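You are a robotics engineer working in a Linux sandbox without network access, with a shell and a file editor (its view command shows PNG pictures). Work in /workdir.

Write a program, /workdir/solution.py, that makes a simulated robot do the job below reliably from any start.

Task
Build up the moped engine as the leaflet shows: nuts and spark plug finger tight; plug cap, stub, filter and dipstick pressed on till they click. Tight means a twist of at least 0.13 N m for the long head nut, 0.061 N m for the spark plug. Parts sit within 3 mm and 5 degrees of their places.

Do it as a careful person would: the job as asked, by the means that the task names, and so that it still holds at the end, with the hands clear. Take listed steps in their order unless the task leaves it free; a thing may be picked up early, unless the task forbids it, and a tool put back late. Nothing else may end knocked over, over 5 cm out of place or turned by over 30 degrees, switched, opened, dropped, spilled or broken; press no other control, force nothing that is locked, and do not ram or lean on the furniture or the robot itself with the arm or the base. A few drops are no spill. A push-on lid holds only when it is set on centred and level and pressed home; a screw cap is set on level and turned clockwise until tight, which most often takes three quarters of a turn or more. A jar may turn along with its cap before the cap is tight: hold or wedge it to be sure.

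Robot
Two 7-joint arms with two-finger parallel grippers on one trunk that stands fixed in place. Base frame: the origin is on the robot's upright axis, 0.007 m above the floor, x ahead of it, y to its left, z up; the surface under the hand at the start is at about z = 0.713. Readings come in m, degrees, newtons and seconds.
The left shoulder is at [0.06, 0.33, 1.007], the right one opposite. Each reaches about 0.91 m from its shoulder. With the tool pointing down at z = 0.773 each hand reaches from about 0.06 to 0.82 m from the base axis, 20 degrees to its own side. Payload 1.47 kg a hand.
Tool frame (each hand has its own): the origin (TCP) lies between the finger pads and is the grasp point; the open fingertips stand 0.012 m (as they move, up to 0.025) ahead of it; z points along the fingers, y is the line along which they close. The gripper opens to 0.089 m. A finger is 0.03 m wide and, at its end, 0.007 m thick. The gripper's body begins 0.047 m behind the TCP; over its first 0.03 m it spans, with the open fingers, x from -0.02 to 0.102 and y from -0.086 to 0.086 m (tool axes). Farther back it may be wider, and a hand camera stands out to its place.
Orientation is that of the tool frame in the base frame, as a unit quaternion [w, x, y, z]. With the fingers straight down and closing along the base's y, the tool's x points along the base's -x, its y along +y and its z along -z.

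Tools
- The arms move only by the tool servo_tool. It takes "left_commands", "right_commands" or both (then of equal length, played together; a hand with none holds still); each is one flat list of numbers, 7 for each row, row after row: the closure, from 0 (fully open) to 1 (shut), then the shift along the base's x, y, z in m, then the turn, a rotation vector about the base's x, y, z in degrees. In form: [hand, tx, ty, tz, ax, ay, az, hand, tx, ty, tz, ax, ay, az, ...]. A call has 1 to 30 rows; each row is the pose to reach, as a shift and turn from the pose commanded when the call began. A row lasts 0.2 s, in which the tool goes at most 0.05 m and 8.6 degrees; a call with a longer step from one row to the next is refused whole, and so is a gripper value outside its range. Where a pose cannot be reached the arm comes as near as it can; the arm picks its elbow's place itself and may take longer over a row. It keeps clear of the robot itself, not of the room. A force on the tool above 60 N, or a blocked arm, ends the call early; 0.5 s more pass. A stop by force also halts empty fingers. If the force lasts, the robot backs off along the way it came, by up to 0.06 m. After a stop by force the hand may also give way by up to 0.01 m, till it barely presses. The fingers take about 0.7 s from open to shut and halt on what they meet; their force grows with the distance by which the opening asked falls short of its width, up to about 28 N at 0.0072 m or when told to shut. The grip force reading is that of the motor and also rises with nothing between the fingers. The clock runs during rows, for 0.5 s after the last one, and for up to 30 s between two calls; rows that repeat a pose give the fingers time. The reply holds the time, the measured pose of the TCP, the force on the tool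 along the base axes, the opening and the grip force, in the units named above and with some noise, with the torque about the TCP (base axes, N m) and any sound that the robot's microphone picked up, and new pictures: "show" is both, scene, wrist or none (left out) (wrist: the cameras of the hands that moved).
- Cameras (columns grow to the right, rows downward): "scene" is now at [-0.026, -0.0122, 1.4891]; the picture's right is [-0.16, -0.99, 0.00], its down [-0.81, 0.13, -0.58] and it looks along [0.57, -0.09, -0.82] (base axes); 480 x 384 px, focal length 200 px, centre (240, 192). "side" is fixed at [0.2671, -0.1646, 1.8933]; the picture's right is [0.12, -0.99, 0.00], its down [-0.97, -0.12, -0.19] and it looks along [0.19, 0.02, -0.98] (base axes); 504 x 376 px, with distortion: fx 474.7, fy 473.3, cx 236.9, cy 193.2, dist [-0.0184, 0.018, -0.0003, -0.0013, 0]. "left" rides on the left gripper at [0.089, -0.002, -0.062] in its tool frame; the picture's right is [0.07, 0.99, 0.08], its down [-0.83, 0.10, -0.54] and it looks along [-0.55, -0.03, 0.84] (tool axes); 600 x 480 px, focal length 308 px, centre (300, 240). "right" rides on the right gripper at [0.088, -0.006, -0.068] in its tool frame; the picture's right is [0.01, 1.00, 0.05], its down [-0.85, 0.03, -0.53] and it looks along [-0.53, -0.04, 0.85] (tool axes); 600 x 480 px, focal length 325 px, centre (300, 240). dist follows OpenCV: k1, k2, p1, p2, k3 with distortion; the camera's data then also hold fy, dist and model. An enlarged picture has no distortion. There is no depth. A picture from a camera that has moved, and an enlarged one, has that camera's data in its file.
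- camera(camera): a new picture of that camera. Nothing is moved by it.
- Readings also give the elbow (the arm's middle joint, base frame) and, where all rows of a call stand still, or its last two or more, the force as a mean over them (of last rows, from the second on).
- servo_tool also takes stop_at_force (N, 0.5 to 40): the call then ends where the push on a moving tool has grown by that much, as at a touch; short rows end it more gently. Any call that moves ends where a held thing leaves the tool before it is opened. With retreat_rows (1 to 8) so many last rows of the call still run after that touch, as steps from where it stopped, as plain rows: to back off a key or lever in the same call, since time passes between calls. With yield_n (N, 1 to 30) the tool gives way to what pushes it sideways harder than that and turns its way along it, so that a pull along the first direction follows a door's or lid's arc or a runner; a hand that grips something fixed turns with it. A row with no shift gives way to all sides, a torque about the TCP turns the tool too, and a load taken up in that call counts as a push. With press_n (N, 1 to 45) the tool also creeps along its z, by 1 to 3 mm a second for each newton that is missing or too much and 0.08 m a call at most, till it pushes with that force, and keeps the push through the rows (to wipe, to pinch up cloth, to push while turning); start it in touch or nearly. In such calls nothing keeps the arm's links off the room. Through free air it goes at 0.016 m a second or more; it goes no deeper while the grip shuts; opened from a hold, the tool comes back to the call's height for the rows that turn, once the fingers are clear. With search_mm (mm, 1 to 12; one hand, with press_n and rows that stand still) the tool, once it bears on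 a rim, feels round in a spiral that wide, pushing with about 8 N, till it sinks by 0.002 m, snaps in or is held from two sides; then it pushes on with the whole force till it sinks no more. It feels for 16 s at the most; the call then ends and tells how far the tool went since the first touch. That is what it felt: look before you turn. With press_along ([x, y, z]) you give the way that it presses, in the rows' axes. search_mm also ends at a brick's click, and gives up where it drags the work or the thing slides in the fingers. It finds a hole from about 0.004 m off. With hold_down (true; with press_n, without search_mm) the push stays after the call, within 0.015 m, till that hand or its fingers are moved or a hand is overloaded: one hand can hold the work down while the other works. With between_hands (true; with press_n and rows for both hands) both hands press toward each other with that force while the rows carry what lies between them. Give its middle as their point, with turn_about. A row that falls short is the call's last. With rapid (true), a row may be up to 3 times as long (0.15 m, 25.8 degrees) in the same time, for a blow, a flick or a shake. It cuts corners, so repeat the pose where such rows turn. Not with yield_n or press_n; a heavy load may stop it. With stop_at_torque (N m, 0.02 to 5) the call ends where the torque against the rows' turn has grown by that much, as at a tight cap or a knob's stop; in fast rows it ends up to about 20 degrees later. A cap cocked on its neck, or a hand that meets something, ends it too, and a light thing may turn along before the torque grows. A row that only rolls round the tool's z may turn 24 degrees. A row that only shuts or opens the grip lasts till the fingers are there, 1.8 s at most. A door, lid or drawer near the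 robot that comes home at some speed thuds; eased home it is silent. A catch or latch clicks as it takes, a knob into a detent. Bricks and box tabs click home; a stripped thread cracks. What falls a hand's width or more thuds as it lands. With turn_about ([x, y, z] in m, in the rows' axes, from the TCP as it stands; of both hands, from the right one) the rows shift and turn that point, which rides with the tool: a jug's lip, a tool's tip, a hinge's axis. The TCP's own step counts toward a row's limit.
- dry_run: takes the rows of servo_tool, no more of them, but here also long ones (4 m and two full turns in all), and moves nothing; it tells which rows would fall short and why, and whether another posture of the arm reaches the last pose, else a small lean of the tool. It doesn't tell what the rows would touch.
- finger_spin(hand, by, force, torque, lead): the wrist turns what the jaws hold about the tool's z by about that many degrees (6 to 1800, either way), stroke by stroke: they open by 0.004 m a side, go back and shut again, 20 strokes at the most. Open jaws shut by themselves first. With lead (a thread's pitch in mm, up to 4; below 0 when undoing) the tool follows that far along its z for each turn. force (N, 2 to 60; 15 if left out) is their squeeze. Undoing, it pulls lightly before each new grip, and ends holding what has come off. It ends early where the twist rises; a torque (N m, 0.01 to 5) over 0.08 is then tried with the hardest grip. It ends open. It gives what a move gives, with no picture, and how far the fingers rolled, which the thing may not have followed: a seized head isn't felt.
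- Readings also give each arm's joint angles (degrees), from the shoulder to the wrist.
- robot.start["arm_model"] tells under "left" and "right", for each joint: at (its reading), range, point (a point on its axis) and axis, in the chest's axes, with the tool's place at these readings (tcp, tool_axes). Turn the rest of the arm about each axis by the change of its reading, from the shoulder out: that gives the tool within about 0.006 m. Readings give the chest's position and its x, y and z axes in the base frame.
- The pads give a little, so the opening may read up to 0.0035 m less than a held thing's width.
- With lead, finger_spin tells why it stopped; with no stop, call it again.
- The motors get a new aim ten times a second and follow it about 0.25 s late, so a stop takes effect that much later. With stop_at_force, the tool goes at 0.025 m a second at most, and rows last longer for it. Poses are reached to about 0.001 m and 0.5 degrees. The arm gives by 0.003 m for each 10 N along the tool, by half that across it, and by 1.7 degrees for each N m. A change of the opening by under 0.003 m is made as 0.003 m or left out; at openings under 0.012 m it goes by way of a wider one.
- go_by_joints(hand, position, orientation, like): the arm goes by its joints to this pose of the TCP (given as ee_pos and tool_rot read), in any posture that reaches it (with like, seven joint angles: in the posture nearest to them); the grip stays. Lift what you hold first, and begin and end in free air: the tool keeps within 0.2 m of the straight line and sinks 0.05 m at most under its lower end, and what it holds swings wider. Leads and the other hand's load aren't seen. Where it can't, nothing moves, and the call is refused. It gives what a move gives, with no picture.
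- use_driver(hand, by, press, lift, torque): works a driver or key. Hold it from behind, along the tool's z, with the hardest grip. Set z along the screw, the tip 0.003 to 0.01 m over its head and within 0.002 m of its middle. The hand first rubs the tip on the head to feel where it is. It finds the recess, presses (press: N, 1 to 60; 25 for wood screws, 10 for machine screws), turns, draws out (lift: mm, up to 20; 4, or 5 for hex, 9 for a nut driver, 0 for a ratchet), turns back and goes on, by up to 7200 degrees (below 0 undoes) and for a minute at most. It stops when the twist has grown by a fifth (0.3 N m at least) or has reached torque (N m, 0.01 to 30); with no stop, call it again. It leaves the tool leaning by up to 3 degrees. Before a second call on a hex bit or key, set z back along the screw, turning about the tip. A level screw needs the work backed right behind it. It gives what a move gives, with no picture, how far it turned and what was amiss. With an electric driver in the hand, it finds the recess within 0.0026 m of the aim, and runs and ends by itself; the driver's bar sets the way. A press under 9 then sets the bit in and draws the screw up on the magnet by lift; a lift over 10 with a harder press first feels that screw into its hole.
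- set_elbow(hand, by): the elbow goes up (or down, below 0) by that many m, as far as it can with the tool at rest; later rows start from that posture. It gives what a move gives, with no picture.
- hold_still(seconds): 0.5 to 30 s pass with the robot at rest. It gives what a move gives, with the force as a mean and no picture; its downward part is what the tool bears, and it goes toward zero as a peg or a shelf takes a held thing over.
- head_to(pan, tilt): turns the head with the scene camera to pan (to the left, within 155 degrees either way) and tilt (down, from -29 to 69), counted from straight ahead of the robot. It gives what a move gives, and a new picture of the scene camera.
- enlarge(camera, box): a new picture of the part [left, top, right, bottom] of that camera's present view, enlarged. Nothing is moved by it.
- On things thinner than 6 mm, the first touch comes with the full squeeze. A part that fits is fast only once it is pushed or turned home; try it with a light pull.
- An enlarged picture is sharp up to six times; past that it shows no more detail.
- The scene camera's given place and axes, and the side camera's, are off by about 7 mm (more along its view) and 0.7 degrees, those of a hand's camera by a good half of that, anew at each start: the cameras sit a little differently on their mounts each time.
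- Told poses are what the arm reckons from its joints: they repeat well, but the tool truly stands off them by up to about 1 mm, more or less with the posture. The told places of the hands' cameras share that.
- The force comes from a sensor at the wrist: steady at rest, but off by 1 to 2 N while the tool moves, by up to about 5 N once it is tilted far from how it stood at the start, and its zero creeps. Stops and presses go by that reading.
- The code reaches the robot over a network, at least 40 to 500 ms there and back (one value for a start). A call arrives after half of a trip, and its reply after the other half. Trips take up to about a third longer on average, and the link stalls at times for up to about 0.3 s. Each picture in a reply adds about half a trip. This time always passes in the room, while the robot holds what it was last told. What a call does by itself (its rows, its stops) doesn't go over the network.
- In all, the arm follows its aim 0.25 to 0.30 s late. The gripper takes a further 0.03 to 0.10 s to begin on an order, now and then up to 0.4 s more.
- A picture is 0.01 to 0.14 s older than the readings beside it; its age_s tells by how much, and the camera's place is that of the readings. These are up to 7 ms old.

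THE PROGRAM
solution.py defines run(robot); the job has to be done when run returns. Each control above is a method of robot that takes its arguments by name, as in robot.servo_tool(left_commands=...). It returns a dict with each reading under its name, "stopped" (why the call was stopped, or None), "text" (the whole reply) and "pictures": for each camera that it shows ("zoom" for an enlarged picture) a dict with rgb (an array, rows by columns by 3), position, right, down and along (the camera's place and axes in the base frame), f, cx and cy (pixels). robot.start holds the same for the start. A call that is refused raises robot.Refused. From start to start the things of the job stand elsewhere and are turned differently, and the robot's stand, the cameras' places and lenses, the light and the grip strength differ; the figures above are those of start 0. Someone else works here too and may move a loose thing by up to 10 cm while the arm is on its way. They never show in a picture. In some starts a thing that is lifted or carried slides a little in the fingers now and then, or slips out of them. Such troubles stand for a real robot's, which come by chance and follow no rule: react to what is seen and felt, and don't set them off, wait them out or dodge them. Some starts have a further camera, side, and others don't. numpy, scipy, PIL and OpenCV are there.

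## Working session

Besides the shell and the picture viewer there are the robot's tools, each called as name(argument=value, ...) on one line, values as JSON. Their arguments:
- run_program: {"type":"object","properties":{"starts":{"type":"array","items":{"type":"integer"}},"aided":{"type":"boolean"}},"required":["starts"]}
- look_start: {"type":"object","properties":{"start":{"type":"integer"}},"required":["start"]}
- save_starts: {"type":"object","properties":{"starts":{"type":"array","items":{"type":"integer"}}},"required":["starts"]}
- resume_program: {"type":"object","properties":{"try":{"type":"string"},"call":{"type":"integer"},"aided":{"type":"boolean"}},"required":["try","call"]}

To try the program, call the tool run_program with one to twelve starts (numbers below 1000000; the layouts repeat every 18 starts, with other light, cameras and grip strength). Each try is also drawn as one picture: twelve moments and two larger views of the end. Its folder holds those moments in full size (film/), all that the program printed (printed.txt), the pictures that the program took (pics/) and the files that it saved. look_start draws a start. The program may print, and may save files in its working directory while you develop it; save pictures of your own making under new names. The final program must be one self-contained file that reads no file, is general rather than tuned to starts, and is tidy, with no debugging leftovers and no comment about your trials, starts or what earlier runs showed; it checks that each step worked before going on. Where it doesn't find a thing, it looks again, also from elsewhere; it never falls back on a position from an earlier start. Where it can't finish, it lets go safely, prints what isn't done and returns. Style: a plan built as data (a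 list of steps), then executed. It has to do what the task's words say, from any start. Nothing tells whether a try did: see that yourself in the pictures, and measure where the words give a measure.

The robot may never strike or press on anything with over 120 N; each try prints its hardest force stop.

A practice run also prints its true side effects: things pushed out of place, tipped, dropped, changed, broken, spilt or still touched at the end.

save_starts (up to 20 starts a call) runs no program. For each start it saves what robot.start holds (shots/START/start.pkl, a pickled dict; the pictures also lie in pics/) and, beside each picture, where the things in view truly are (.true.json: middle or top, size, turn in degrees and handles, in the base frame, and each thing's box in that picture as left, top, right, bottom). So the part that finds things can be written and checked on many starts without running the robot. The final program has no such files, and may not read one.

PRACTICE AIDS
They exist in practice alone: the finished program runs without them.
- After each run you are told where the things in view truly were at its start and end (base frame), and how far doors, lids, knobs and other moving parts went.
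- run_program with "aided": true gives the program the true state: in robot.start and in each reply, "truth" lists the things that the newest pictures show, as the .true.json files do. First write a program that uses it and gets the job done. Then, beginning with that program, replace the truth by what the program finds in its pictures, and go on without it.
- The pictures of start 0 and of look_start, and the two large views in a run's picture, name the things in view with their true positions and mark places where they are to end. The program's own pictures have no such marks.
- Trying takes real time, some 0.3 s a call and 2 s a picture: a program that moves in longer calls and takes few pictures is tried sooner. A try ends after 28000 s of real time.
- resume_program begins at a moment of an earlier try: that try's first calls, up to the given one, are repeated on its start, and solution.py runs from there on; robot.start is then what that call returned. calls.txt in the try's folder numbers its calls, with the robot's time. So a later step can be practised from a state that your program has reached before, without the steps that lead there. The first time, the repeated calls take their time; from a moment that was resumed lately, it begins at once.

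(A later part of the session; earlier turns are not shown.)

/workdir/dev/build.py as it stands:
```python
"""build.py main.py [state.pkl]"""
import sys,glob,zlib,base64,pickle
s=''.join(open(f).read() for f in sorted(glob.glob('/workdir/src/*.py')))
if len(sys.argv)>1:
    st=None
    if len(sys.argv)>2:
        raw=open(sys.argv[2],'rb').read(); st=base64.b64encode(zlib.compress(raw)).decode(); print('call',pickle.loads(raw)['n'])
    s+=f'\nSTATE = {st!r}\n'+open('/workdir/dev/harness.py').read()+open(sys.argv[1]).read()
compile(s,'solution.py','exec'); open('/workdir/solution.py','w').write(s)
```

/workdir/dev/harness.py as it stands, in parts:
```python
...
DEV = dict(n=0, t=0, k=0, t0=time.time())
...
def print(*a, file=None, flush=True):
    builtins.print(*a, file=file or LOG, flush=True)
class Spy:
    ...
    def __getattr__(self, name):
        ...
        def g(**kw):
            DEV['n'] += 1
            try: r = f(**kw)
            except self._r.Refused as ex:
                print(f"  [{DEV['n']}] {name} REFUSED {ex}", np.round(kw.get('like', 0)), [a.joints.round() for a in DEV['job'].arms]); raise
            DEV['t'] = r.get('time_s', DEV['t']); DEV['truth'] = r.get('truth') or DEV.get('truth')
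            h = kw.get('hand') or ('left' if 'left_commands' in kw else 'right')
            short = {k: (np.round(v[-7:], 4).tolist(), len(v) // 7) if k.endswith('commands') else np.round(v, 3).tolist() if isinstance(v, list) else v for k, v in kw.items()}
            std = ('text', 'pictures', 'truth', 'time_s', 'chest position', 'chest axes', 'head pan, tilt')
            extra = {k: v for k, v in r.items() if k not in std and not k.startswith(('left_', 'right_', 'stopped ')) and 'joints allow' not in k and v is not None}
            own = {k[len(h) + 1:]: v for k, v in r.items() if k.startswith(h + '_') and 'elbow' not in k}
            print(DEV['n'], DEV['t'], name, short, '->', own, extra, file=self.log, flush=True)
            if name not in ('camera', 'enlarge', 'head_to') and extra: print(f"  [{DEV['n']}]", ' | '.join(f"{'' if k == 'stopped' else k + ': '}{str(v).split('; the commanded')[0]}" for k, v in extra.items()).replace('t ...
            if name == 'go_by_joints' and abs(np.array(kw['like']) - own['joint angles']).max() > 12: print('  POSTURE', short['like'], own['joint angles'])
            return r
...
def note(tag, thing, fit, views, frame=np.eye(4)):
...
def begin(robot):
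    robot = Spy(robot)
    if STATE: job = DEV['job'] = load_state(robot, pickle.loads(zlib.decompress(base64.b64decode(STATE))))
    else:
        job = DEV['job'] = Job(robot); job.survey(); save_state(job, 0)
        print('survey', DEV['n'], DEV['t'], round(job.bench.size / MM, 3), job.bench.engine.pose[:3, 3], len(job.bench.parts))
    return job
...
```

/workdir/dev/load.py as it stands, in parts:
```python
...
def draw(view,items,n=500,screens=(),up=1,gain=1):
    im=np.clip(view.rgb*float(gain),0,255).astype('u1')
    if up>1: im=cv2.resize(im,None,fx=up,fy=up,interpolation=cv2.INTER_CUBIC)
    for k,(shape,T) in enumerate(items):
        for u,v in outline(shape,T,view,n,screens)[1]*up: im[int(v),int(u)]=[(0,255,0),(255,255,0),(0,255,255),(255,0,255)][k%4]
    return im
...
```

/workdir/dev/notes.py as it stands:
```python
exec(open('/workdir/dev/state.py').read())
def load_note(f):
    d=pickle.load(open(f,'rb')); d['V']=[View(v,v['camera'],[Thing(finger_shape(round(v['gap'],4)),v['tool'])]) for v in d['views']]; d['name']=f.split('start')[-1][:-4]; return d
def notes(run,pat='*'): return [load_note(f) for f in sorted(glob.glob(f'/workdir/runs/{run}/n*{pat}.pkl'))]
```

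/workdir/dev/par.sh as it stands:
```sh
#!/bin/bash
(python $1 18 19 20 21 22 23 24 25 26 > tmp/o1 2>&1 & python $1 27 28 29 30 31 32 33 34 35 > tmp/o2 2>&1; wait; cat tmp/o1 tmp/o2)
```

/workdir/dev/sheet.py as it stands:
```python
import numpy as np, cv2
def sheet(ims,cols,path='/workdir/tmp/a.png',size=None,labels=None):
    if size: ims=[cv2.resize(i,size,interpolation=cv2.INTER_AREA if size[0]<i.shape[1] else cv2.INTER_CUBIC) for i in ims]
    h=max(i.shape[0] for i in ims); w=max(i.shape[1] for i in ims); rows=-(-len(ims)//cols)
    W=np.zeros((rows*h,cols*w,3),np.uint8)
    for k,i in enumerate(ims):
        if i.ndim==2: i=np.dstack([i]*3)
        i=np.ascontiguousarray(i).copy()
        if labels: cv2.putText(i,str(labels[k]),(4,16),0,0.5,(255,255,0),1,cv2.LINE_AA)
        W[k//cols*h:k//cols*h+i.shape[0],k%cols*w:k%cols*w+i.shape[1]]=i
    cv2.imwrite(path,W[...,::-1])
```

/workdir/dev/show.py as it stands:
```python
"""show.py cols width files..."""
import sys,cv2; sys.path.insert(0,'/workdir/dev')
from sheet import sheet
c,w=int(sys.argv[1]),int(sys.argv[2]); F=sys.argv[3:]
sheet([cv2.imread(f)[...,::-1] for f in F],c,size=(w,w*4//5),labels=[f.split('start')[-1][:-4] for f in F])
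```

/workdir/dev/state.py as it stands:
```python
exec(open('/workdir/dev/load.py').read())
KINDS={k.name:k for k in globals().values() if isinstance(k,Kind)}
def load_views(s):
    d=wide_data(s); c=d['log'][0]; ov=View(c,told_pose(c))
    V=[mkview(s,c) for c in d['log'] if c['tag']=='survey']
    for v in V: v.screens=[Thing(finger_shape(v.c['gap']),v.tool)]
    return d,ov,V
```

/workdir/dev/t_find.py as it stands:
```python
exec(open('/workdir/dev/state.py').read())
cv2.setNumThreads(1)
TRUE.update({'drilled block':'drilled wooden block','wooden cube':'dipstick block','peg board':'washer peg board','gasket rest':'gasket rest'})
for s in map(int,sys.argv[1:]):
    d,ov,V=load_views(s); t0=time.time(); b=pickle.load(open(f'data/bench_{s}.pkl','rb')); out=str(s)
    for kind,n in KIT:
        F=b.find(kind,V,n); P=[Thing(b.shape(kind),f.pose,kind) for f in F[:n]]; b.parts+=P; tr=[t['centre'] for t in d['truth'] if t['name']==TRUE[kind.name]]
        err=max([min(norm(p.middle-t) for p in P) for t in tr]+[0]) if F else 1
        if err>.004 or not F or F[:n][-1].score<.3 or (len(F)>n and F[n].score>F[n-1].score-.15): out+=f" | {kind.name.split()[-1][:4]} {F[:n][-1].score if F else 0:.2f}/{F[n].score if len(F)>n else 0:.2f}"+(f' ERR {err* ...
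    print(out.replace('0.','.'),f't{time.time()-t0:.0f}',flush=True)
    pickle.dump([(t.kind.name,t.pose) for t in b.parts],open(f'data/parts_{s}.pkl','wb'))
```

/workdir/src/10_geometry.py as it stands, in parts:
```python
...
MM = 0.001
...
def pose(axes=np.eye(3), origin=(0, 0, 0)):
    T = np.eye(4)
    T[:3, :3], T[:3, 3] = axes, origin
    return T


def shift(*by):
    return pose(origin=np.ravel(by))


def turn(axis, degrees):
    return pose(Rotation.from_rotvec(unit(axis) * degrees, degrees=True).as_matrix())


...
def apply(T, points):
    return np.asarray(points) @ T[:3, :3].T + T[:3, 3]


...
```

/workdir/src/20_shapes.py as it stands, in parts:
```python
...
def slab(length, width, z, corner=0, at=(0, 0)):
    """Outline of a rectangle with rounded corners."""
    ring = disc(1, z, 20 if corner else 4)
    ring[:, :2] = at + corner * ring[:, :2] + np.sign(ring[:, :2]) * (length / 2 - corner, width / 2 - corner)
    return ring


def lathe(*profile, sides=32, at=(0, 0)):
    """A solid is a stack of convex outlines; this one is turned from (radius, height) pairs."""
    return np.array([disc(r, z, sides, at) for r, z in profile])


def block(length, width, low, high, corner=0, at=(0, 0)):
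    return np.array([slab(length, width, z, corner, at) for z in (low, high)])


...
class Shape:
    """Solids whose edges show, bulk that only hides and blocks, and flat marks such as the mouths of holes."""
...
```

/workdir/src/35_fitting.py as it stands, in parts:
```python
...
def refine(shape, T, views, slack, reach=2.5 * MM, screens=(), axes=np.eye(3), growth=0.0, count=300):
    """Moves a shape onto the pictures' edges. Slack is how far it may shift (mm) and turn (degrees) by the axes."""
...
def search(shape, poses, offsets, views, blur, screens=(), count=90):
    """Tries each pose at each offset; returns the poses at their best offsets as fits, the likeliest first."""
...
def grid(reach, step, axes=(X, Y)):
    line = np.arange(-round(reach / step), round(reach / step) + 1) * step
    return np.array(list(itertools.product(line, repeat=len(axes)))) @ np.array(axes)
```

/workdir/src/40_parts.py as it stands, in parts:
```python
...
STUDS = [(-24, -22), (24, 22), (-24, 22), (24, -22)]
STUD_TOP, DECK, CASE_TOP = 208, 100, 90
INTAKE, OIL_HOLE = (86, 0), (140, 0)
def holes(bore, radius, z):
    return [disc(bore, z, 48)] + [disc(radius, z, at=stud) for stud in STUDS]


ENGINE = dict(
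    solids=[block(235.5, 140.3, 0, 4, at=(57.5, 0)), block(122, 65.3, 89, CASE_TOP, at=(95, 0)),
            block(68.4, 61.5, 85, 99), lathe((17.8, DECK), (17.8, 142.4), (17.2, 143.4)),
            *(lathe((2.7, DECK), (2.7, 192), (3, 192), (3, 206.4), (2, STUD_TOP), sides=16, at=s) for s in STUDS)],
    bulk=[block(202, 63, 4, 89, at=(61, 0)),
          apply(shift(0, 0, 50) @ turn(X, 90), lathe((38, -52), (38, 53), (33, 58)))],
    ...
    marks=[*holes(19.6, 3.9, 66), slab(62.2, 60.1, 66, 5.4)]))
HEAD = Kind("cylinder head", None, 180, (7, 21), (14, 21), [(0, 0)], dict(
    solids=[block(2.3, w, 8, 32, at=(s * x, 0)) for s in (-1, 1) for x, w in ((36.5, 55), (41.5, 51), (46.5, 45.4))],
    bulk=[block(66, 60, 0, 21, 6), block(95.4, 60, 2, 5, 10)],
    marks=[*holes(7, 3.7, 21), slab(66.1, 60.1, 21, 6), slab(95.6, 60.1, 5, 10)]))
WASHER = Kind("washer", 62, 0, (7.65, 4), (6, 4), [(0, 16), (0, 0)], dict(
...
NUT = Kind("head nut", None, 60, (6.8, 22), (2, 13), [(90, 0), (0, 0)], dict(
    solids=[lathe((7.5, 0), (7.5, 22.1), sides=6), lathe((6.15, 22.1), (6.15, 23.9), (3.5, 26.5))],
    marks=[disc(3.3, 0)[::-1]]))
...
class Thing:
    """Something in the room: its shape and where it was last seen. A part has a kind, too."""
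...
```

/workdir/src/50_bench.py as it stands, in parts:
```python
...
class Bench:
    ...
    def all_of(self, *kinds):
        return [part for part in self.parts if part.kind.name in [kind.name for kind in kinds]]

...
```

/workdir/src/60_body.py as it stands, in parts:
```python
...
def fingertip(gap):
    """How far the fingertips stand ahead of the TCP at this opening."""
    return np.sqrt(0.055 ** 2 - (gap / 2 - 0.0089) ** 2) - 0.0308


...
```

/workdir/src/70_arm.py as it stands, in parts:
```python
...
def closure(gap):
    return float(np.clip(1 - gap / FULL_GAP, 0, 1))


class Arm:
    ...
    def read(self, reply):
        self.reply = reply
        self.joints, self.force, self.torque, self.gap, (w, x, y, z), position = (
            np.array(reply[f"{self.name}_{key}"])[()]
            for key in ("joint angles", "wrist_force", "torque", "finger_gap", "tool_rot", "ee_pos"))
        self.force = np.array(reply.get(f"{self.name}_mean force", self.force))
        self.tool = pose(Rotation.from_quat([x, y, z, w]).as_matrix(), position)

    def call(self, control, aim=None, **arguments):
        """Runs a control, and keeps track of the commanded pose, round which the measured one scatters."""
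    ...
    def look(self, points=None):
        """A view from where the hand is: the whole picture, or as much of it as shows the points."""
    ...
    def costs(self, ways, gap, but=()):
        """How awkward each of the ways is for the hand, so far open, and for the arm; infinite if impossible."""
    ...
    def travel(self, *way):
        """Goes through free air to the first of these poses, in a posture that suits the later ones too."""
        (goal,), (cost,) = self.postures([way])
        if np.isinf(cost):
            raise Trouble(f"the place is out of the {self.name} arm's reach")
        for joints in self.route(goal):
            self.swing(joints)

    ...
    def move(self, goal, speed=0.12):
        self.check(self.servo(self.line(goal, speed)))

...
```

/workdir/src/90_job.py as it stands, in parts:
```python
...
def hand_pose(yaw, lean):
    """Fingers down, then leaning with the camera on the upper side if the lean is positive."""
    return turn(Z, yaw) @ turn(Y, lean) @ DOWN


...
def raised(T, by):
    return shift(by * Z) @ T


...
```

resume_program(try="014_start23", call=249)

```text
start 23: the program ran to its end; ended at 401 s after 33 calls; force stops 0; side effects: none; picture: runs/019_start23/film.png
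truly, at the start (base frame, m): base gasket middle [0.325, 0.4, 0.734], turned -88.0 degrees; finned cylinder barrel middle [0.525, 0.297, 0.749], turned 117.0 degrees; copper head gasket middle [0.353, 0.303, 0.734], turned -76.0 degrees; cylinder head middle [0.55, 0.458, 0.733], turned -18.0 degrees; thick washer middle [0.381, -0.114, 0.734], turned 120.0 degrees; thick washer middle [0.379, -0.157, 0.734], turned -90.0 degrees; thick washer middle [0.378, -0.201, 0.734], turned -82.0 degrees; thick washer middle [0.377, -0.244, 0.734], turned 70.0 degrees; long head nut middle [0.329, 0.162, 0.724], turned -172.0 degrees; long head nut middle [0.318, -0.007, 0.724], turned -134.0 degrees; long head nut middle [0.43, -0.276, 0.724], turned 137.0 degrees; long head nut middle [0.313, -0.203, 0.724], turned 50.0 degrees; spark plug middle [0.366, 0.061, 0.725], turned -144.0 degrees; spark plug cap middle [0.464, -0.314, 0.727], turned -8.0 degrees; intake stub middle [0.559, -0.33, 0.731], turned -89.0 degrees; air filter middle [0.6, 0.04, 0.739], turned 58.0 degrees
truly, at the end (base frame, m): finned cylinder barrel middle [0.49, 0.166, 0.845], turned 94.0 degrees; cylinder head middle [0.49, 0.166, 0.892], turned -86.0 degrees; thick washer middle [0.47, 0.142, 0.9], turned 28.0 degrees; thick washer middle [0.509, 0.189, 0.9], turned -137.0 degrees; thick washer middle [0.512, 0.145, 0.9], turned -173.0 degrees; thick washer middle [0.468, 0.186, 0.9], turned -94.0 degrees; long head nut middle [0.329, 0.162, 0.724], turned -172.0 degrees; long head nut middle [0.468, 0.187, 0.92], turned -72.0 degrees; long head nut middle [0.43, -0.276, 0.724], turned 137.0 degrees; long head nut middle [0.313, -0.203, 0.724], turned 50.0 degrees; spark plug middle [0.366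, 0.061, 0.725], turned -144.0 degrees; spark plug cap middle [0.464, -0.314, 0.727], turned -8.0 degrees; intake stub middle [0.559, -0.33, 0.731], turned -89.0 degrees; air filter middle [0.6, 0.04, 0.739], turned 58.0 degrees; oil dipstick middle [0.349, -0.311, 0.727], turned 104.0 degrees; drilled wooden block middle [0.481, -0.101, 0.725], turned -83.0 degrees
```

```bash
cd /workdir && grep -v "^left_\|^chest\|^head" runs/019_start23/log.txt | cut -c1-400; python3 dev/show.py 4 480 $(ls runs/019_start23/n*.jpg | tail -7)
```

```text
  n0253_001_locate 0.72 [-3.3 -3.1  1.9] [  0.  -0. 179.]
  plan 0.74 right [ 0.77  0.26 -0.59] [ 0.26 -0.77 -0.59 -0.19  0.56 -0.81]
  n0258_002_hover 0.63 [-0.1 -0.1 -1.1] [0. 0. 0.]
  [261] row 3 (right hand): F [0.9, 2.1, 2.2]
  gripped 14.9 [0.59 2.06 1.45]
  [265] go_by_joints REFUSED it found no way there; nothing moved [ 70.   3.  -2. 135.  51.  -0.  52.] [array([ 91.,  36.,  -4., 155.,  60., -56.,  14.]), array([  3., -53.,   0., 126.,   0., 106.,   3.])]
  n0271_003_grip 0.69 [ 0.2  0.  -1.3] [-0.5  0.2  0.3]
  n0271_004_engine 0.31 [0.  0.1 3.7] [0. 0. 0.]
above 273 [-0.3  0.8 15.5] [ 0.3 -1.2  1.6] 0.014
  [275] row 5 (right hand): F [0.6, -1.1, 2.4]
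felt 275 [ 0.7  0.5 11.9] [ 0.6 -1.1  2.4] 0.014
  [277] row 2 (right hand): it sank and bears again, or is held from two sides | the right tool went since the first touch: [-0.0008, -0.0029, -0.0066] [0.8, -0.7, 2.8]
time_s: 398.9
right_ee_pos: [0.4741, 0.1657, 0.9349]
right_tool_rot: [-0.19, 0.772, -0.552, -0.252]
right_wrist_force: [0.8, -0.7, 2.8]
right_mean force: [0.3, -1.4, 7.8]
right_torque: [0.0, 0.01, -0.04]
right_finger_gap: 0.014
right_grasp_force: 27.5
right_joint angles: [40.9, 26.4, 0.1, 94.8, 44.4, 51.7, 85.8]
right_elbow: [0.194, -0.2139, 1.246]
right joints allow a turn about the tool's z of: [90.0, -320.0]
the right tool went since the first touch: [-0.0008, -0.0029, -0.0066]
stopped in row 2 (right hand): it sank and bears again, or is held from two sides; the commanded pose is now the measured one
searched 277 [ 0.2 -1.6  5.2] [ 0.3 -1.4  7.8] 0.014
open 279 [ 0.2 -1.6  5.2] [ 0.31 -0.96  1.91] 0.0232
back 281 [ 0.2 -1.6  5.2] [ 0.2 -1.   1.5] 0.0232
array([[-0.3201, -0.9474,  0.    ,  0.4672],
       [ 0.9474, -0.3201,  0.    ,  0.188 ],
       [ 0.    ,  0.    ,  1.    ,  0.9021],
       [ 0.    ,  0.    ,  0.    ,  1.    ]]) right
```

View /workdir/tmp/a.png

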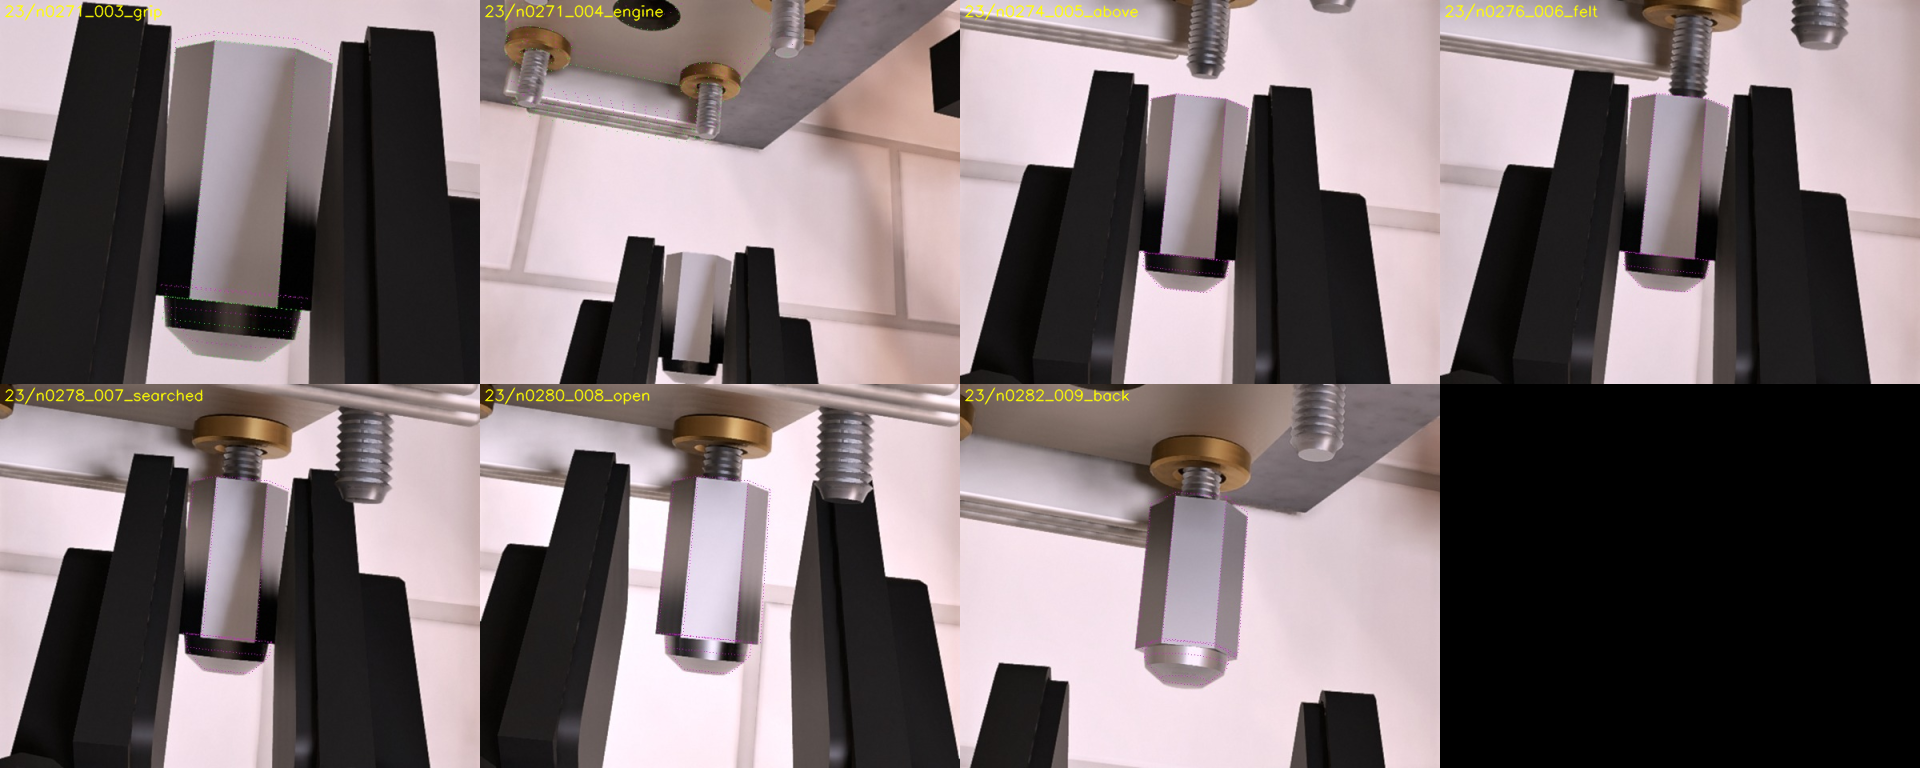

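```bash
cd /workdir && cat > dev/m_x.py <<'E'
def run(robot):
    job = begin(robot); b = job.bench; arm = job.arms[0]; arm.closure = closure(arm.gap)
    part = b.all_of(NUT)[0]; part.pose = shift(0.4674, 0.1867, 0.9073)
    arm.move(raised(arm.tool, 0.03))
    gap = 0.023
    tools = [shift(part.pose[:3, 3] + Z * (9.5 * MM + fingertip(0.014))) @ hand_pose(y, 0) for y in range(0, 360, 30)]
    ways = [[raised(T, 0.03), T] for T in tools]; k = arm.costs(ways, gap, [part]).argmin()
    arm.travel(*ways[k]); v = arm.look(part.middle + grid(0.02, 0.02))
    f = search(part.shape, [part.pose @ turn(Z, y) for y in range(0, 60, 6)], grid(2 * MM, .5 * MM, (X, Y, Z)), [v], .4 * MM, count=300)[0]
    f = refine(part.shape, f.pose, [v], (1, 1, 1, 0, 0, 5), MM); note('top', part, f, [v])
    arm.move(tools[k], 0.04)
    for i in range(3):
        t = DEV['t']; arm.call('finger_spin', hand=arm.name, by=1800, lead=1.0, torque=0.2)
        print(i, DEV['t'] - t, ((arm.tool - tools[k])[:3, 3] / MM).round(1), [l for l in arm.reply['text'].splitlines() if not l.startswith(('left', 'chest', 'head'))])
        note('spun', part, None, [arm.look(part.middle + grid(0.02, 0.02))]); print([t for t in DEV['truth'] or [] if 'nut' in t['name'] and t['centre'][2] > .8])
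E
python3 dev/build.py dev/m_x.py runs/014_start23/state_8.pkl
```

```text
call 249
```

resume_program(try="019_start23", call=282, aided=true)

```text
refused: call: 1 to 281 in that try
```

```bash
cd /workdir && cat runs/020_start23/log.txt | cut -c1-1100; python3 dev/show.py 4 480 $(ls runs/020_start23/n*.jpg | tail -7)
```

```text
cat: runs/020_start23/log.txt: No such file or directory
ls: cannot access 'runs/020_start23/n*.jpg': No such file or directory
Traceback (most recent call last):
  File "/workdir/dev/show.py", line 5, in <module>
    sheet([cv2.imread(f)[...,::-1] for f in F],c,size=(w,w*4//5),labels=[f.split('start')[-1][:-4] for f in F])
    ~~~~~^^^^^^^^^^^^^^^^^^^^^^^^^^^^^^^^^^^^^^^^^^^^^^^^^^^^^^^^^^^^^^^^^^^^^^^^^^^^^^^^^^^^^^^^^^^^^^^^^^^^^^
  File "/workdir/dev/sheet.py", line 4, in sheet
    h=max(i.shape[0] for i in ims); w=max(i.shape[1] for i in ims); rows=-(-len(ims)//cols)
ValueError: max() iterable argument is empty
```

View /workdir/tmp/a.png

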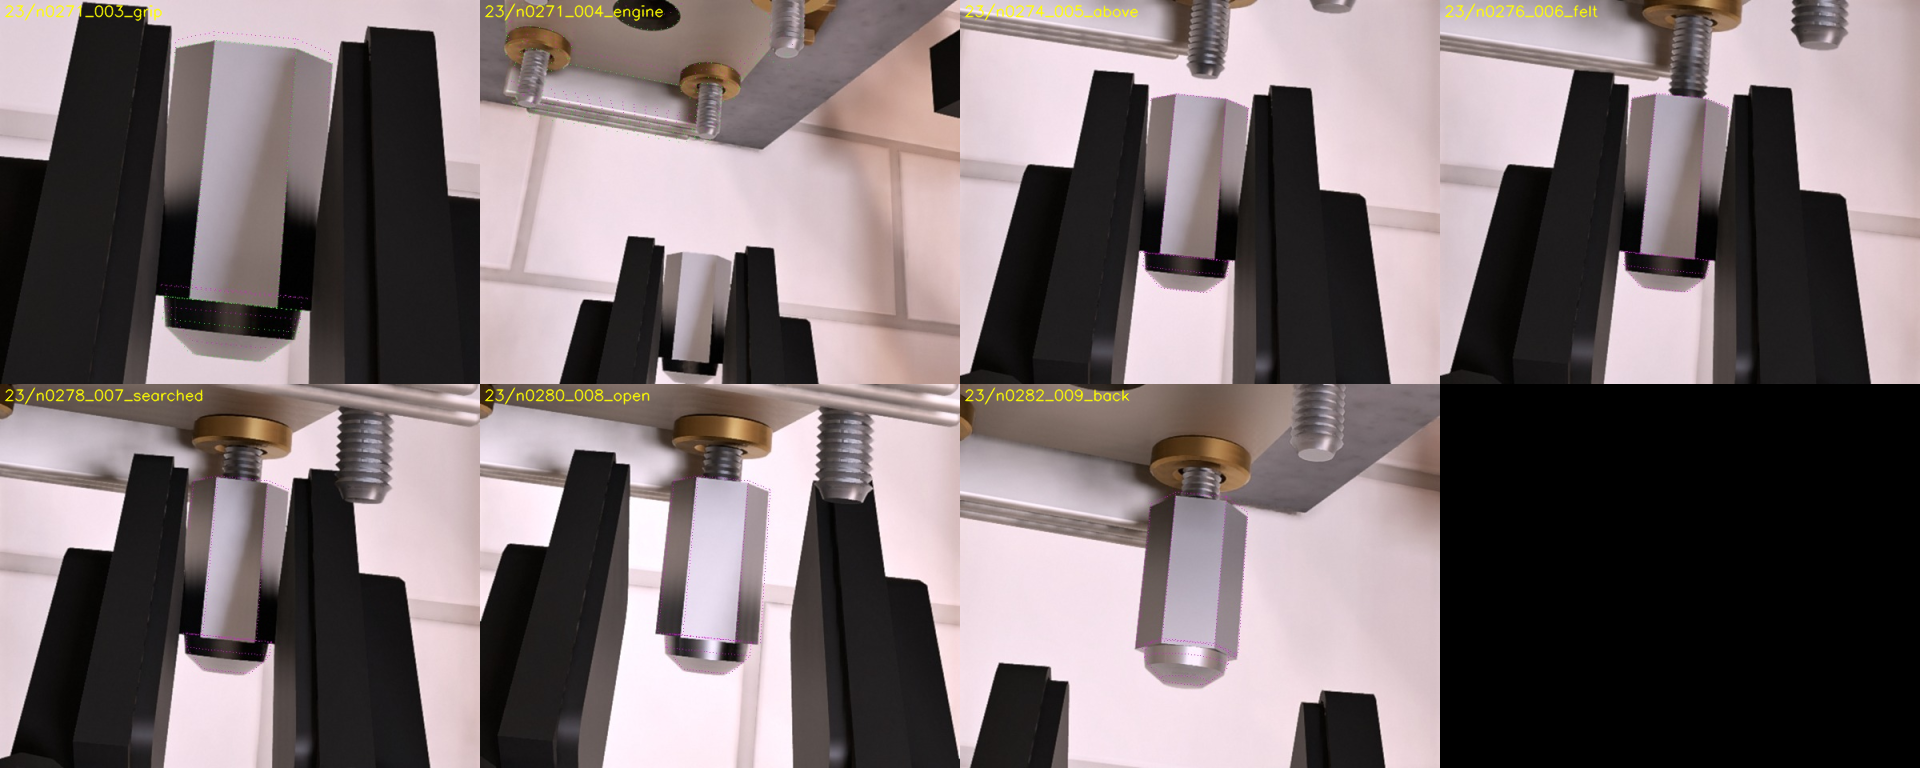

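```bash
cd /workdir && sed -i "s/for a in DEV\['job'\].arms\]); raise/for a in DEV['job'].arms]); DEV['n'] -= 1; raise/" dev/harness.py && python3 dev/build.py dev/m_x.py runs/014_start23/state_8.pkl
```

```text
call 249
```

resume_program(try="019_start23", call=281, aided=true)

```text
start 23: the program ran to its end; ended at 560 s after 11 calls; force stops 0; side effects: the hand isn't clear of eng washer3; picture: runs/020_start23/film.png
truly, at the start (base frame, m): base gasket middle [0.325, 0.4, 0.734], turned -88.0 degrees; finned cylinder barrel middle [0.525, 0.297, 0.749], turned 117.0 degrees; copper head gasket middle [0.353, 0.303, 0.734], turned -76.0 degrees; cylinder head middle [0.55, 0.458, 0.733], turned -18.0 degrees; thick washer middle [0.381, -0.114, 0.734], turned 120.0 degrees; thick washer middle [0.379, -0.157, 0.734], turned -90.0 degrees; thick washer middle [0.378, -0.201, 0.734], turned -82.0 degrees; thick washer middle [0.377, -0.244, 0.734], turned 70.0 degrees; long head nut middle [0.329, 0.162, 0.724], turned -172.0 degrees; long head nut middle [0.318, -0.007, 0.724], turned -134.0 degrees; long head nut middle [0.43, -0.276, 0.724], turned 137.0 degrees; long head nut middle [0.313, -0.203, 0.724], turned 50.0 degrees; spark plug middle [0.366, 0.061, 0.725], turned -144.0 degrees; spark plug cap middle [0.464, -0.314, 0.727], turned -8.0 degrees; intake stub middle [0.559, -0.33, 0.731], turned -89.0 degrees; air filter middle [0.6, 0.04, 0.739], turned 58.0 degrees
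truly, at the end (base frame, m): finned cylinder barrel middle [0.49, 0.166, 0.845], turned 94.0 degrees; cylinder head middle [0.49, 0.166, 0.892], turned -86.0 degrees; thick washer middle [0.47, 0.142, 0.9], turned 28.0 degrees; thick washer middle [0.509, 0.189, 0.9], turned -137.0 degrees; thick washer middle [0.512, 0.145, 0.9], turned -173.0 degrees; thick washer middle [0.468, 0.186, 0.9], turned -94.0 degrees; long head nut middle [0.329, 0.162, 0.724], turned -172.0 degrees; long head nut middle [0.468, 0.187, 0.914], turned 5.0 degrees; long head nut middle [0.43, -0.276, 0.724], turned 137.0 degrees; long head nut middle [0.313, -0.203, 0.724], turned 50.0 degrees; spark plug middle [0.366, 0.061, 0.725], turned -144.0 degrees; spark plug cap middle [0.464, -0.314, 0.727], turned -8.0 degrees; air filter middle [0.6, 0.04, 0.739], turned 58.0 degrees; oil dipstick middle [0.349, -0.311, 0.727], turned 104.0 degrees; gasket rest middle [0.339, 0.35, 0.725], turned -77.0 degrees; drilled wooden block middle [0.481, -0.101, 0.725], turned -83.0 degrees
```

```bash
cd /workdir && cat runs/020_start23/log.txt | sed -E "s/'right_(tool_rot|elbow|ee_pos)[^']*', //g" | cut -c1-900; cat runs/020_start23/printed.txt; python3 dev/show.py 4 480 $(ls runs/020_start23/n*.jpg | tail -7)
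```

```text
  n0253_001_top 0.65 [ 0.3 -0.4  1.4] [ 0.   0.  46.5]
  [255] fingers rolled: 1160.0 | strokes: 7 [0.1, -0.3, -0.5]
0 69.59999999999997 [ 0.3 -0.3 -4. ] ['time_s: 475.4', 'right_wrist_force: [0.1, -0.3, -0.5]', 'right_mean force: [0.06, -0.25, -0.51]', 'right_torque: [0.05, 0.05, -0.02]', 'right_finger_gap: 0.0216', 'right_grasp_force: 0.1', 'right_joint angles: [58.8, 42.1, -12.1, 62.2, 8.4, 77.1, 158.2]', 'fingers rolled: 1160.0', 'strokes: 7']
[{'name': 'long head nut', 'centre': [0.468, 0.187, 0.917], 'size': [0.012, 0.014, 0.025], 'yaw': -140.0, 'tilt': 0, 'foot_top_z': [0.904, 0.929]}]
  [257] the twist at the wrist rose to the torque asked for | fingers rolled: 926.0 | strokes: 8 [0.2, -0.4, -0.4]
1 73.39999999999998 [ 0.1 -0.2 -6.4] ['time_s: 548.8', 'right_wrist_force: [0.2, -0.4, -0.4]', 'right_mean force: [0.07, -0.4, -0.35]', 'right_torque: [0.06, 0.08, -0.01]', 'right_finger_gap: 0.0196', 'right_grasp_force: 0.0', 'right_joint angles: [39.0, 43.7, 22.6, 61.7, -16.4, 78.2, -39.9]', 'fingers rolled: 926.0', 'strokes: 8', 'stopped: the twist at the wrist rose to the torque asked for']
[{'name': 'long head nut', 'centre': [0.468, 0.187, 0.914], 'size': [0.012, 0.014, 0.025], 'yaw': 8.0, 'tilt': 0, 'foot_top_z': [0.902, 0.927]}]
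  [259] the twist at the wrist rose to the torque asked for | fingers rolled: 1.0 | strokes: 2 [0.2, -0.4, -0.2]
2 11.100000000000023 [ 0.   0.1 -6.4] ['time_s: 559.9', 'right_wrist_force: [0.2, -0.4, -0.2]', 'right_mean force: [0.2, -0.37, -0.24]', 'right_torque: [0.07, 0.06, -0.01]', 'right_finger_gap: 0.0196', 'right_grasp_force: 0.1', 'right_joint angles: [39.5, 43.6, 21.7, 61.7, -15.8, 78.1, -35.4]', 'fingers rolled: 1.0', 'strokes: 2', 'stopped: the twist at the wrist rose to the torque asked for']
[{'name': 'long head nut', 'centre': [0.468, 0.187, 0.914], 'size': [0.012, 0.014, 0.025], 'yaw': 5.0, 'tilt': 0, 'foot_top_z': [0.902, 0.927]}]
```

View /workdir/tmp/a.png

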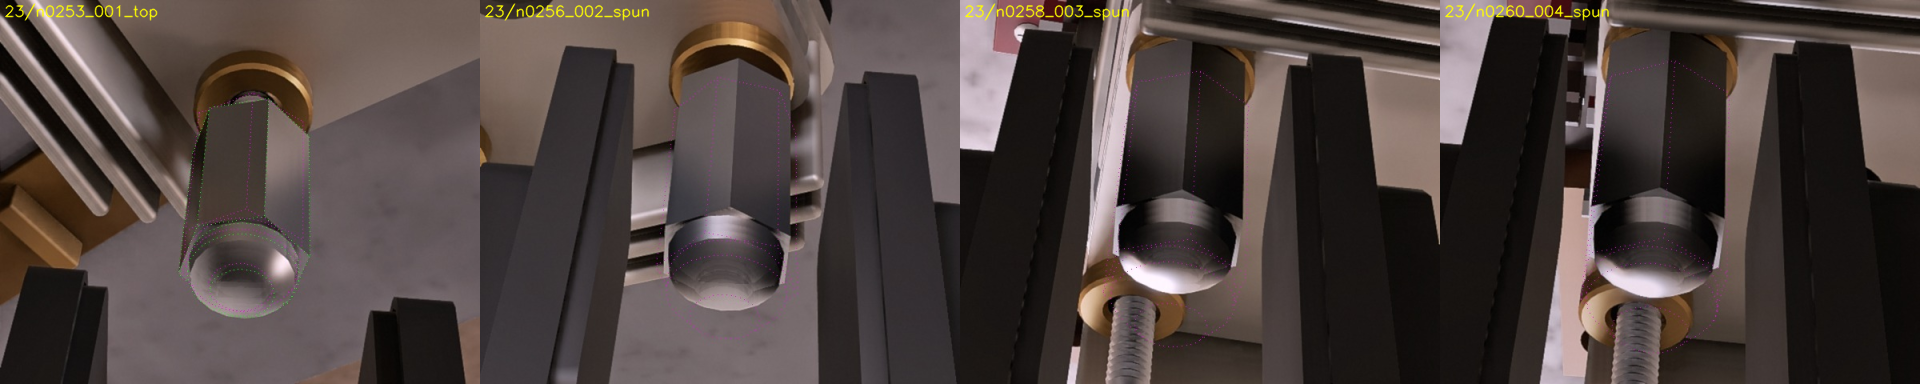

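```bash
cd /workdir && cat > tmp/r.py <<'E'
exec(open('/workdir/dev/notes.py').read())
N=[n for n in notes('014_start23') if n['tag'] in('engine','after') and int(n['name'].split('/n')[1][:4])>143]+[n for n in notes('019_start23') if n['tag']=='engine']
E=N[0]['engine']; sz=.9462*MM; V=[n['V'][0] for n in N]
tops=Shape(solids=[lathe((3,200),(3,206.4),(2,208),sides=16,at=s) for s in STUDS],bulk=[lathe((3.4,190),(3.4,200.3),sides=8,at=s) for s in STUDS],size=sz)
g=search(tops,[E],grid(3*MM,.5*MM,(X,Y,Z))+2*MM*Z,V,.4*MM,count=300)[0]; g=refine(tops,g.pose,V,(3,3,3,0,0,1),.7*MM,count=900); E=g.pose; print('studs',g.score,E[:3,3])
H=Thing(Shape(**HEAD.drawing,size=sz),E@shift(-1*MM,0,169*sz))
def fit(name,scr=(),**D):
    S=Shape(**D,size=sz); f=search(S,[E],grid(2*MM,.5*MM,(X,Y,Z)),V,.4*MM,[Thing(tops,E),*scr],count=300)[0]; f=refine(S,f.pose,V,(3,3,3,0,0,1),.7*MM,[Thing(tops,E),*scr],count=900)
    print(name,(apply(inv(E),f.pose[:3,3])/sz).round(2),round(f.score,2)); return S,f.pose
a=fit('deck',bulk=[block(60,50,170,189)],marks=holes(7,3.7,190))
fit('slab',bulk=[block(60,50,170,189)],marks=[slab(66.1,60.1,190,6)])
b=fit('fins',solids=[apply(shift(0,0,169),s) for s in HEAD.drawing['solids']],bulk=[block(66,60,170,190)])
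sheet([draw(v,[a,b,(tops,E)],1500) for v in (V[0],V[4],V[-1])],3,size=(600,480))
E
python3 tmp/r.py; cat > dev/t_size.py <<'E'
exec(open('/workdir/dev/state.py').read())
for s in map(int,sys.argv[1:]):
    d,ov,V=load_views(s); b=pickle.load(open(f'/workdir/data/bench_{s}.pkl','rb')); tr={t['name']:t for c in d['log'] for t in c.get('truth') or []}
    dims=[('base gasket',0,68),('base gasket',1,58),('finned cylinder barrel',0,96),('finned cylinder barrel',1,60),('finned cylinder barrel',2,66),('copper head gasket',0,64),('cylinder head',2,32),('spark plug',2,66),('spark plug cap',2,44),('air filter',0,44),('intake stub',0,36)]
    lo=max((tr[n]['size'][k]/MM-.5)/x for n,k,x in dims if n in tr); hi=min((tr[n]['size'][k]/MM+.5)/x for n,k,x in dims if n in tr); z0=tr['finned cylinder barrel']['foot_top_z'][0]; m=(lo+hi)/2
    out=f'{s} {m:.4f}+-{(hi-lo)*500:.1f} both {(b.size/MM-m)*1000:+.1f} z {(b.engine.pose[2,3]-z0)/MM:+.1f}'
    for cam in('right','left'):
        W=[v for v in V if v.c['cam']==cam]; size=b.size; T=b.engine.pose
        for reach in (3*MM,2*MM):
            f=refine(Shape(**ENGINE,size=size),T,W,(5,5,4,0,0,3),reach,growth=.03,count=900); size*=f.growth; T=f.pose
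        out+=f' | {(size/MM-m)*1000:+.1f} z {(T[2,3]-z0)/MM:+.1f} xy {((T-b.engine.pose)[:2,3]/MM).round(1)}'
    print(out,flush=True)
E
bash dev/par.sh dev/t_size.py
```

```text
studs 0.5762968970258839 [0.4895 0.1655 0.7177]
deck [-0.73  0.15  1.62] 0.58
slab [-0.55  0.17  1.54] 0.78
fins [-0.21  0.45 -0.52] 0.73
Traceback (most recent call last):
  File "/workdir/dev/t_size.py", line 5, in <module>
    lo=max((tr[n]['size'][k]/MM-.5)/x for n,k,x in dims if n in tr); hi=min((tr[n]['size'][k]/MM+.5)/x for n,k,x in dims if n in tr); z0=tr['finned cylinder barrel']['foot_top_z'][0]; m=(lo+hi)/2
ValueError: max() iterable argument is empty
Traceback (most recent call last):
  File "/workdir/dev/t_size.py", line 5, in <module>
    lo=max((tr[n]['size'][k]/MM-.5)/x for n,k,x in dims if n in tr); hi=min((tr[n]['size'][k]/MM+.5)/x for n,k,x in dims if n in tr); z0=tr['finned cylinder barrel']['foot_top_z'][0]; m=(lo+hi)/2
ValueError: max() iterable argument is empty
```

View /workdir/tmp/a.png

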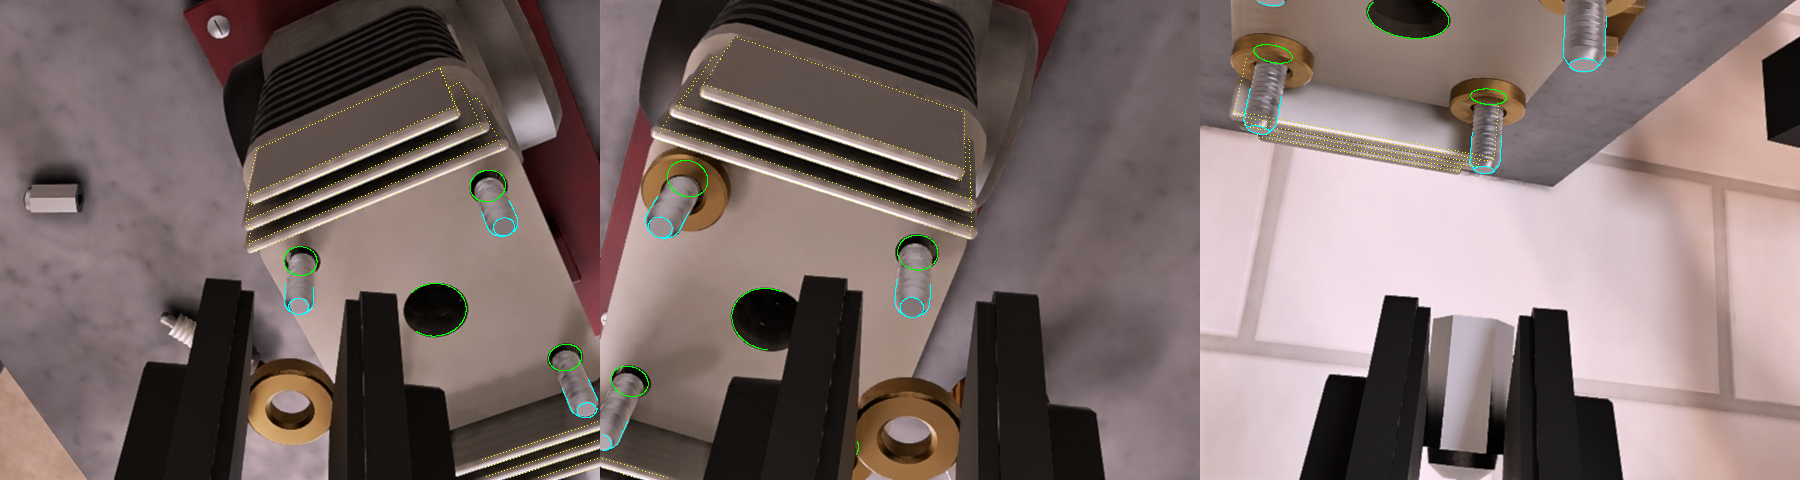

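```bash
cd /workdir && python3 - <<'E'
import pickle
d=pickle.load(open('data/wide_18.pkl','rb')); print(d.keys(), d['log'][1].keys(), type(d.get('truth')), len(d.get('truth',[])))
p='src/40_parts.py'; s=open(p).read()
s=s.replace("= 208, 100, 90","= 207.5, 100, 90").replace("(3, 206.4), (2, STUD_TOP)","(3, 206), (2, STUD_TOP)")
s=s.replace("(7, 21), (14, 21)","(7, 22), (14, 22)").replace("block(66, 60, 0, 21, 6)","block(66, 60, 0, 22, 6)").replace("*holes(7, 3.7, 21), slab(66.1, 60.1, 21, 6)","*holes(7.1, 3.9, 22), slab(66.1, 60.1, 22, 6)")
open(p,'w').write(s)
E
grep -n "truth" dev/t_find.py | head -3
```

```text
dict_keys(['start', 'truth', 'log']) dict_keys(['position', 'right', 'down', 'along', 'f', 'cx', 'cy', 'age_s', 'rgb', 'cam', 'tag', 'T', 'j', 'gap']) <class 'list'> 16
7:        F=b.find(kind,V,n); P=[Thing(b.shape(kind),f.pose,kind) for f in F[:n]]; b.parts+=P; tr=[t['centre'] for t in d['truth'] if t['name']==TRUE[kind.name]]
```

```bash
cd /workdir && sed -i "s/for c in d\['log'\] for t in c.get('truth') or \[\]/for t in d['truth']/" dev/t_size.py && bash dev/par.sh dev/t_size.py
```

```text
18 1.0424+-0.7 both -2.3 z +0.3 | -2.1 z +0.1 xy [ 0.1 -0.1] | -2.4 z +1.1 xy [-0.2  0.3]
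19 1.0424+-0.7 both -4.9 z +0.7 | -0.9 z +0.1 xy [1.  0.4] | -6.4 z +0.9 xy [-0.4 -0.1]
20 1.0126+-1.3 both -2.1 z +0.7 | -3.2 z +0.7 xy [-0.1  0.4] | +0.8 z -0.1 xy [ 0.1 -0.1]
21 1.0148+-0.9 both -2.0 z -0.2 | -3.7 z +1.3 xy [-0.5  0.4] | -1.5 z -0.3 xy [ 0. -0.]
22 0.9367+-2.9 both -1.2 z -0.8 | +1.5 z -1.4 xy [0.1 1. ] | -0.2 z -1.0 xy [-0.  -0.1]
23 0.9442+-1.1 both -2.3 z -0.4 | -0.4 z +0.5 xy [-0.2 -1.2] | -1.1 z -0.8 xy [0.1 0. ]
24 1.0254+-0.4 both -0.8 z -0.7 | +0.3 z -1.8 xy [-0.1  0.6] | -1.4 z -0.0 xy [-0.1  0.1]
25 1.0301+-4.0 both -6.0 z -0.2 | -5.4 z -0.7 xy [0.1 0.1] | -5.4 z +0.7 xy [-0.1  0.3]
26 1.0242+-0.8 both -3.1 z +1.9 | -1.6 z +0.6 xy [-0.4 -1. ] | -2.7 z +1.9 xy [0.1 0. ]
27 1.0000+-5.2 both -2.3 z -0.5 | -1.9 z -0.9 xy [0.7 0.4] | -3.0 z +0.1 xy [-0.3  0.1]
28 0.9407+-1.0 both -2.5 z +1.5 | -1.7 z +2.0 xy [1.9 2.8] | -2.0 z +1.3 xy [ 0.1 -0.1]
29 0.9550+-1.9 both -0.9 z -0.8 | -1.2 z -0.3 xy [-0.2 -0. ] | +0.5 z -0.8 xy [ 0. -0.]
30 0.9442+-1.1 both -4.1 z -0.7 | -1.1 z -0.4 xy [-1.  -0.9] | -3.4 z -0.8 xy [ 0.3 -0. ]
31 0.9647+-1.2 both -1.1 z -0.5 | +1.4 z -1.6 xy [-0.4  0. ] | -0.2 z -0.6 xy [0.  0.2]
32 1.0081+-0.3 both -3.6 z +1.2 | -0.8 z +0.6 xy [-0.4  0.8] | -2.0 z +0.8 xy [ 0.1 -0.2]
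33 1.0188+-3.2 both -5.1 z +0.7 | -4.3 z -0.0 xy [0.  0.2] | -4.1 z +1.0 xy [ 0. -0.]
34 0.9273+-2.3 both +0.2 z -0.9 | +0.6 z -1.6 xy [-0.3 -0.2] | -0.5 z +0.5 xy [0.2 0.9]
35 1.0558+-1.1 both -2.0 z +0.0 | -0.7 z -0.3 xy [-0.   0.3] | -5.5 z +0.7 xy [-0.1  0.1]
```

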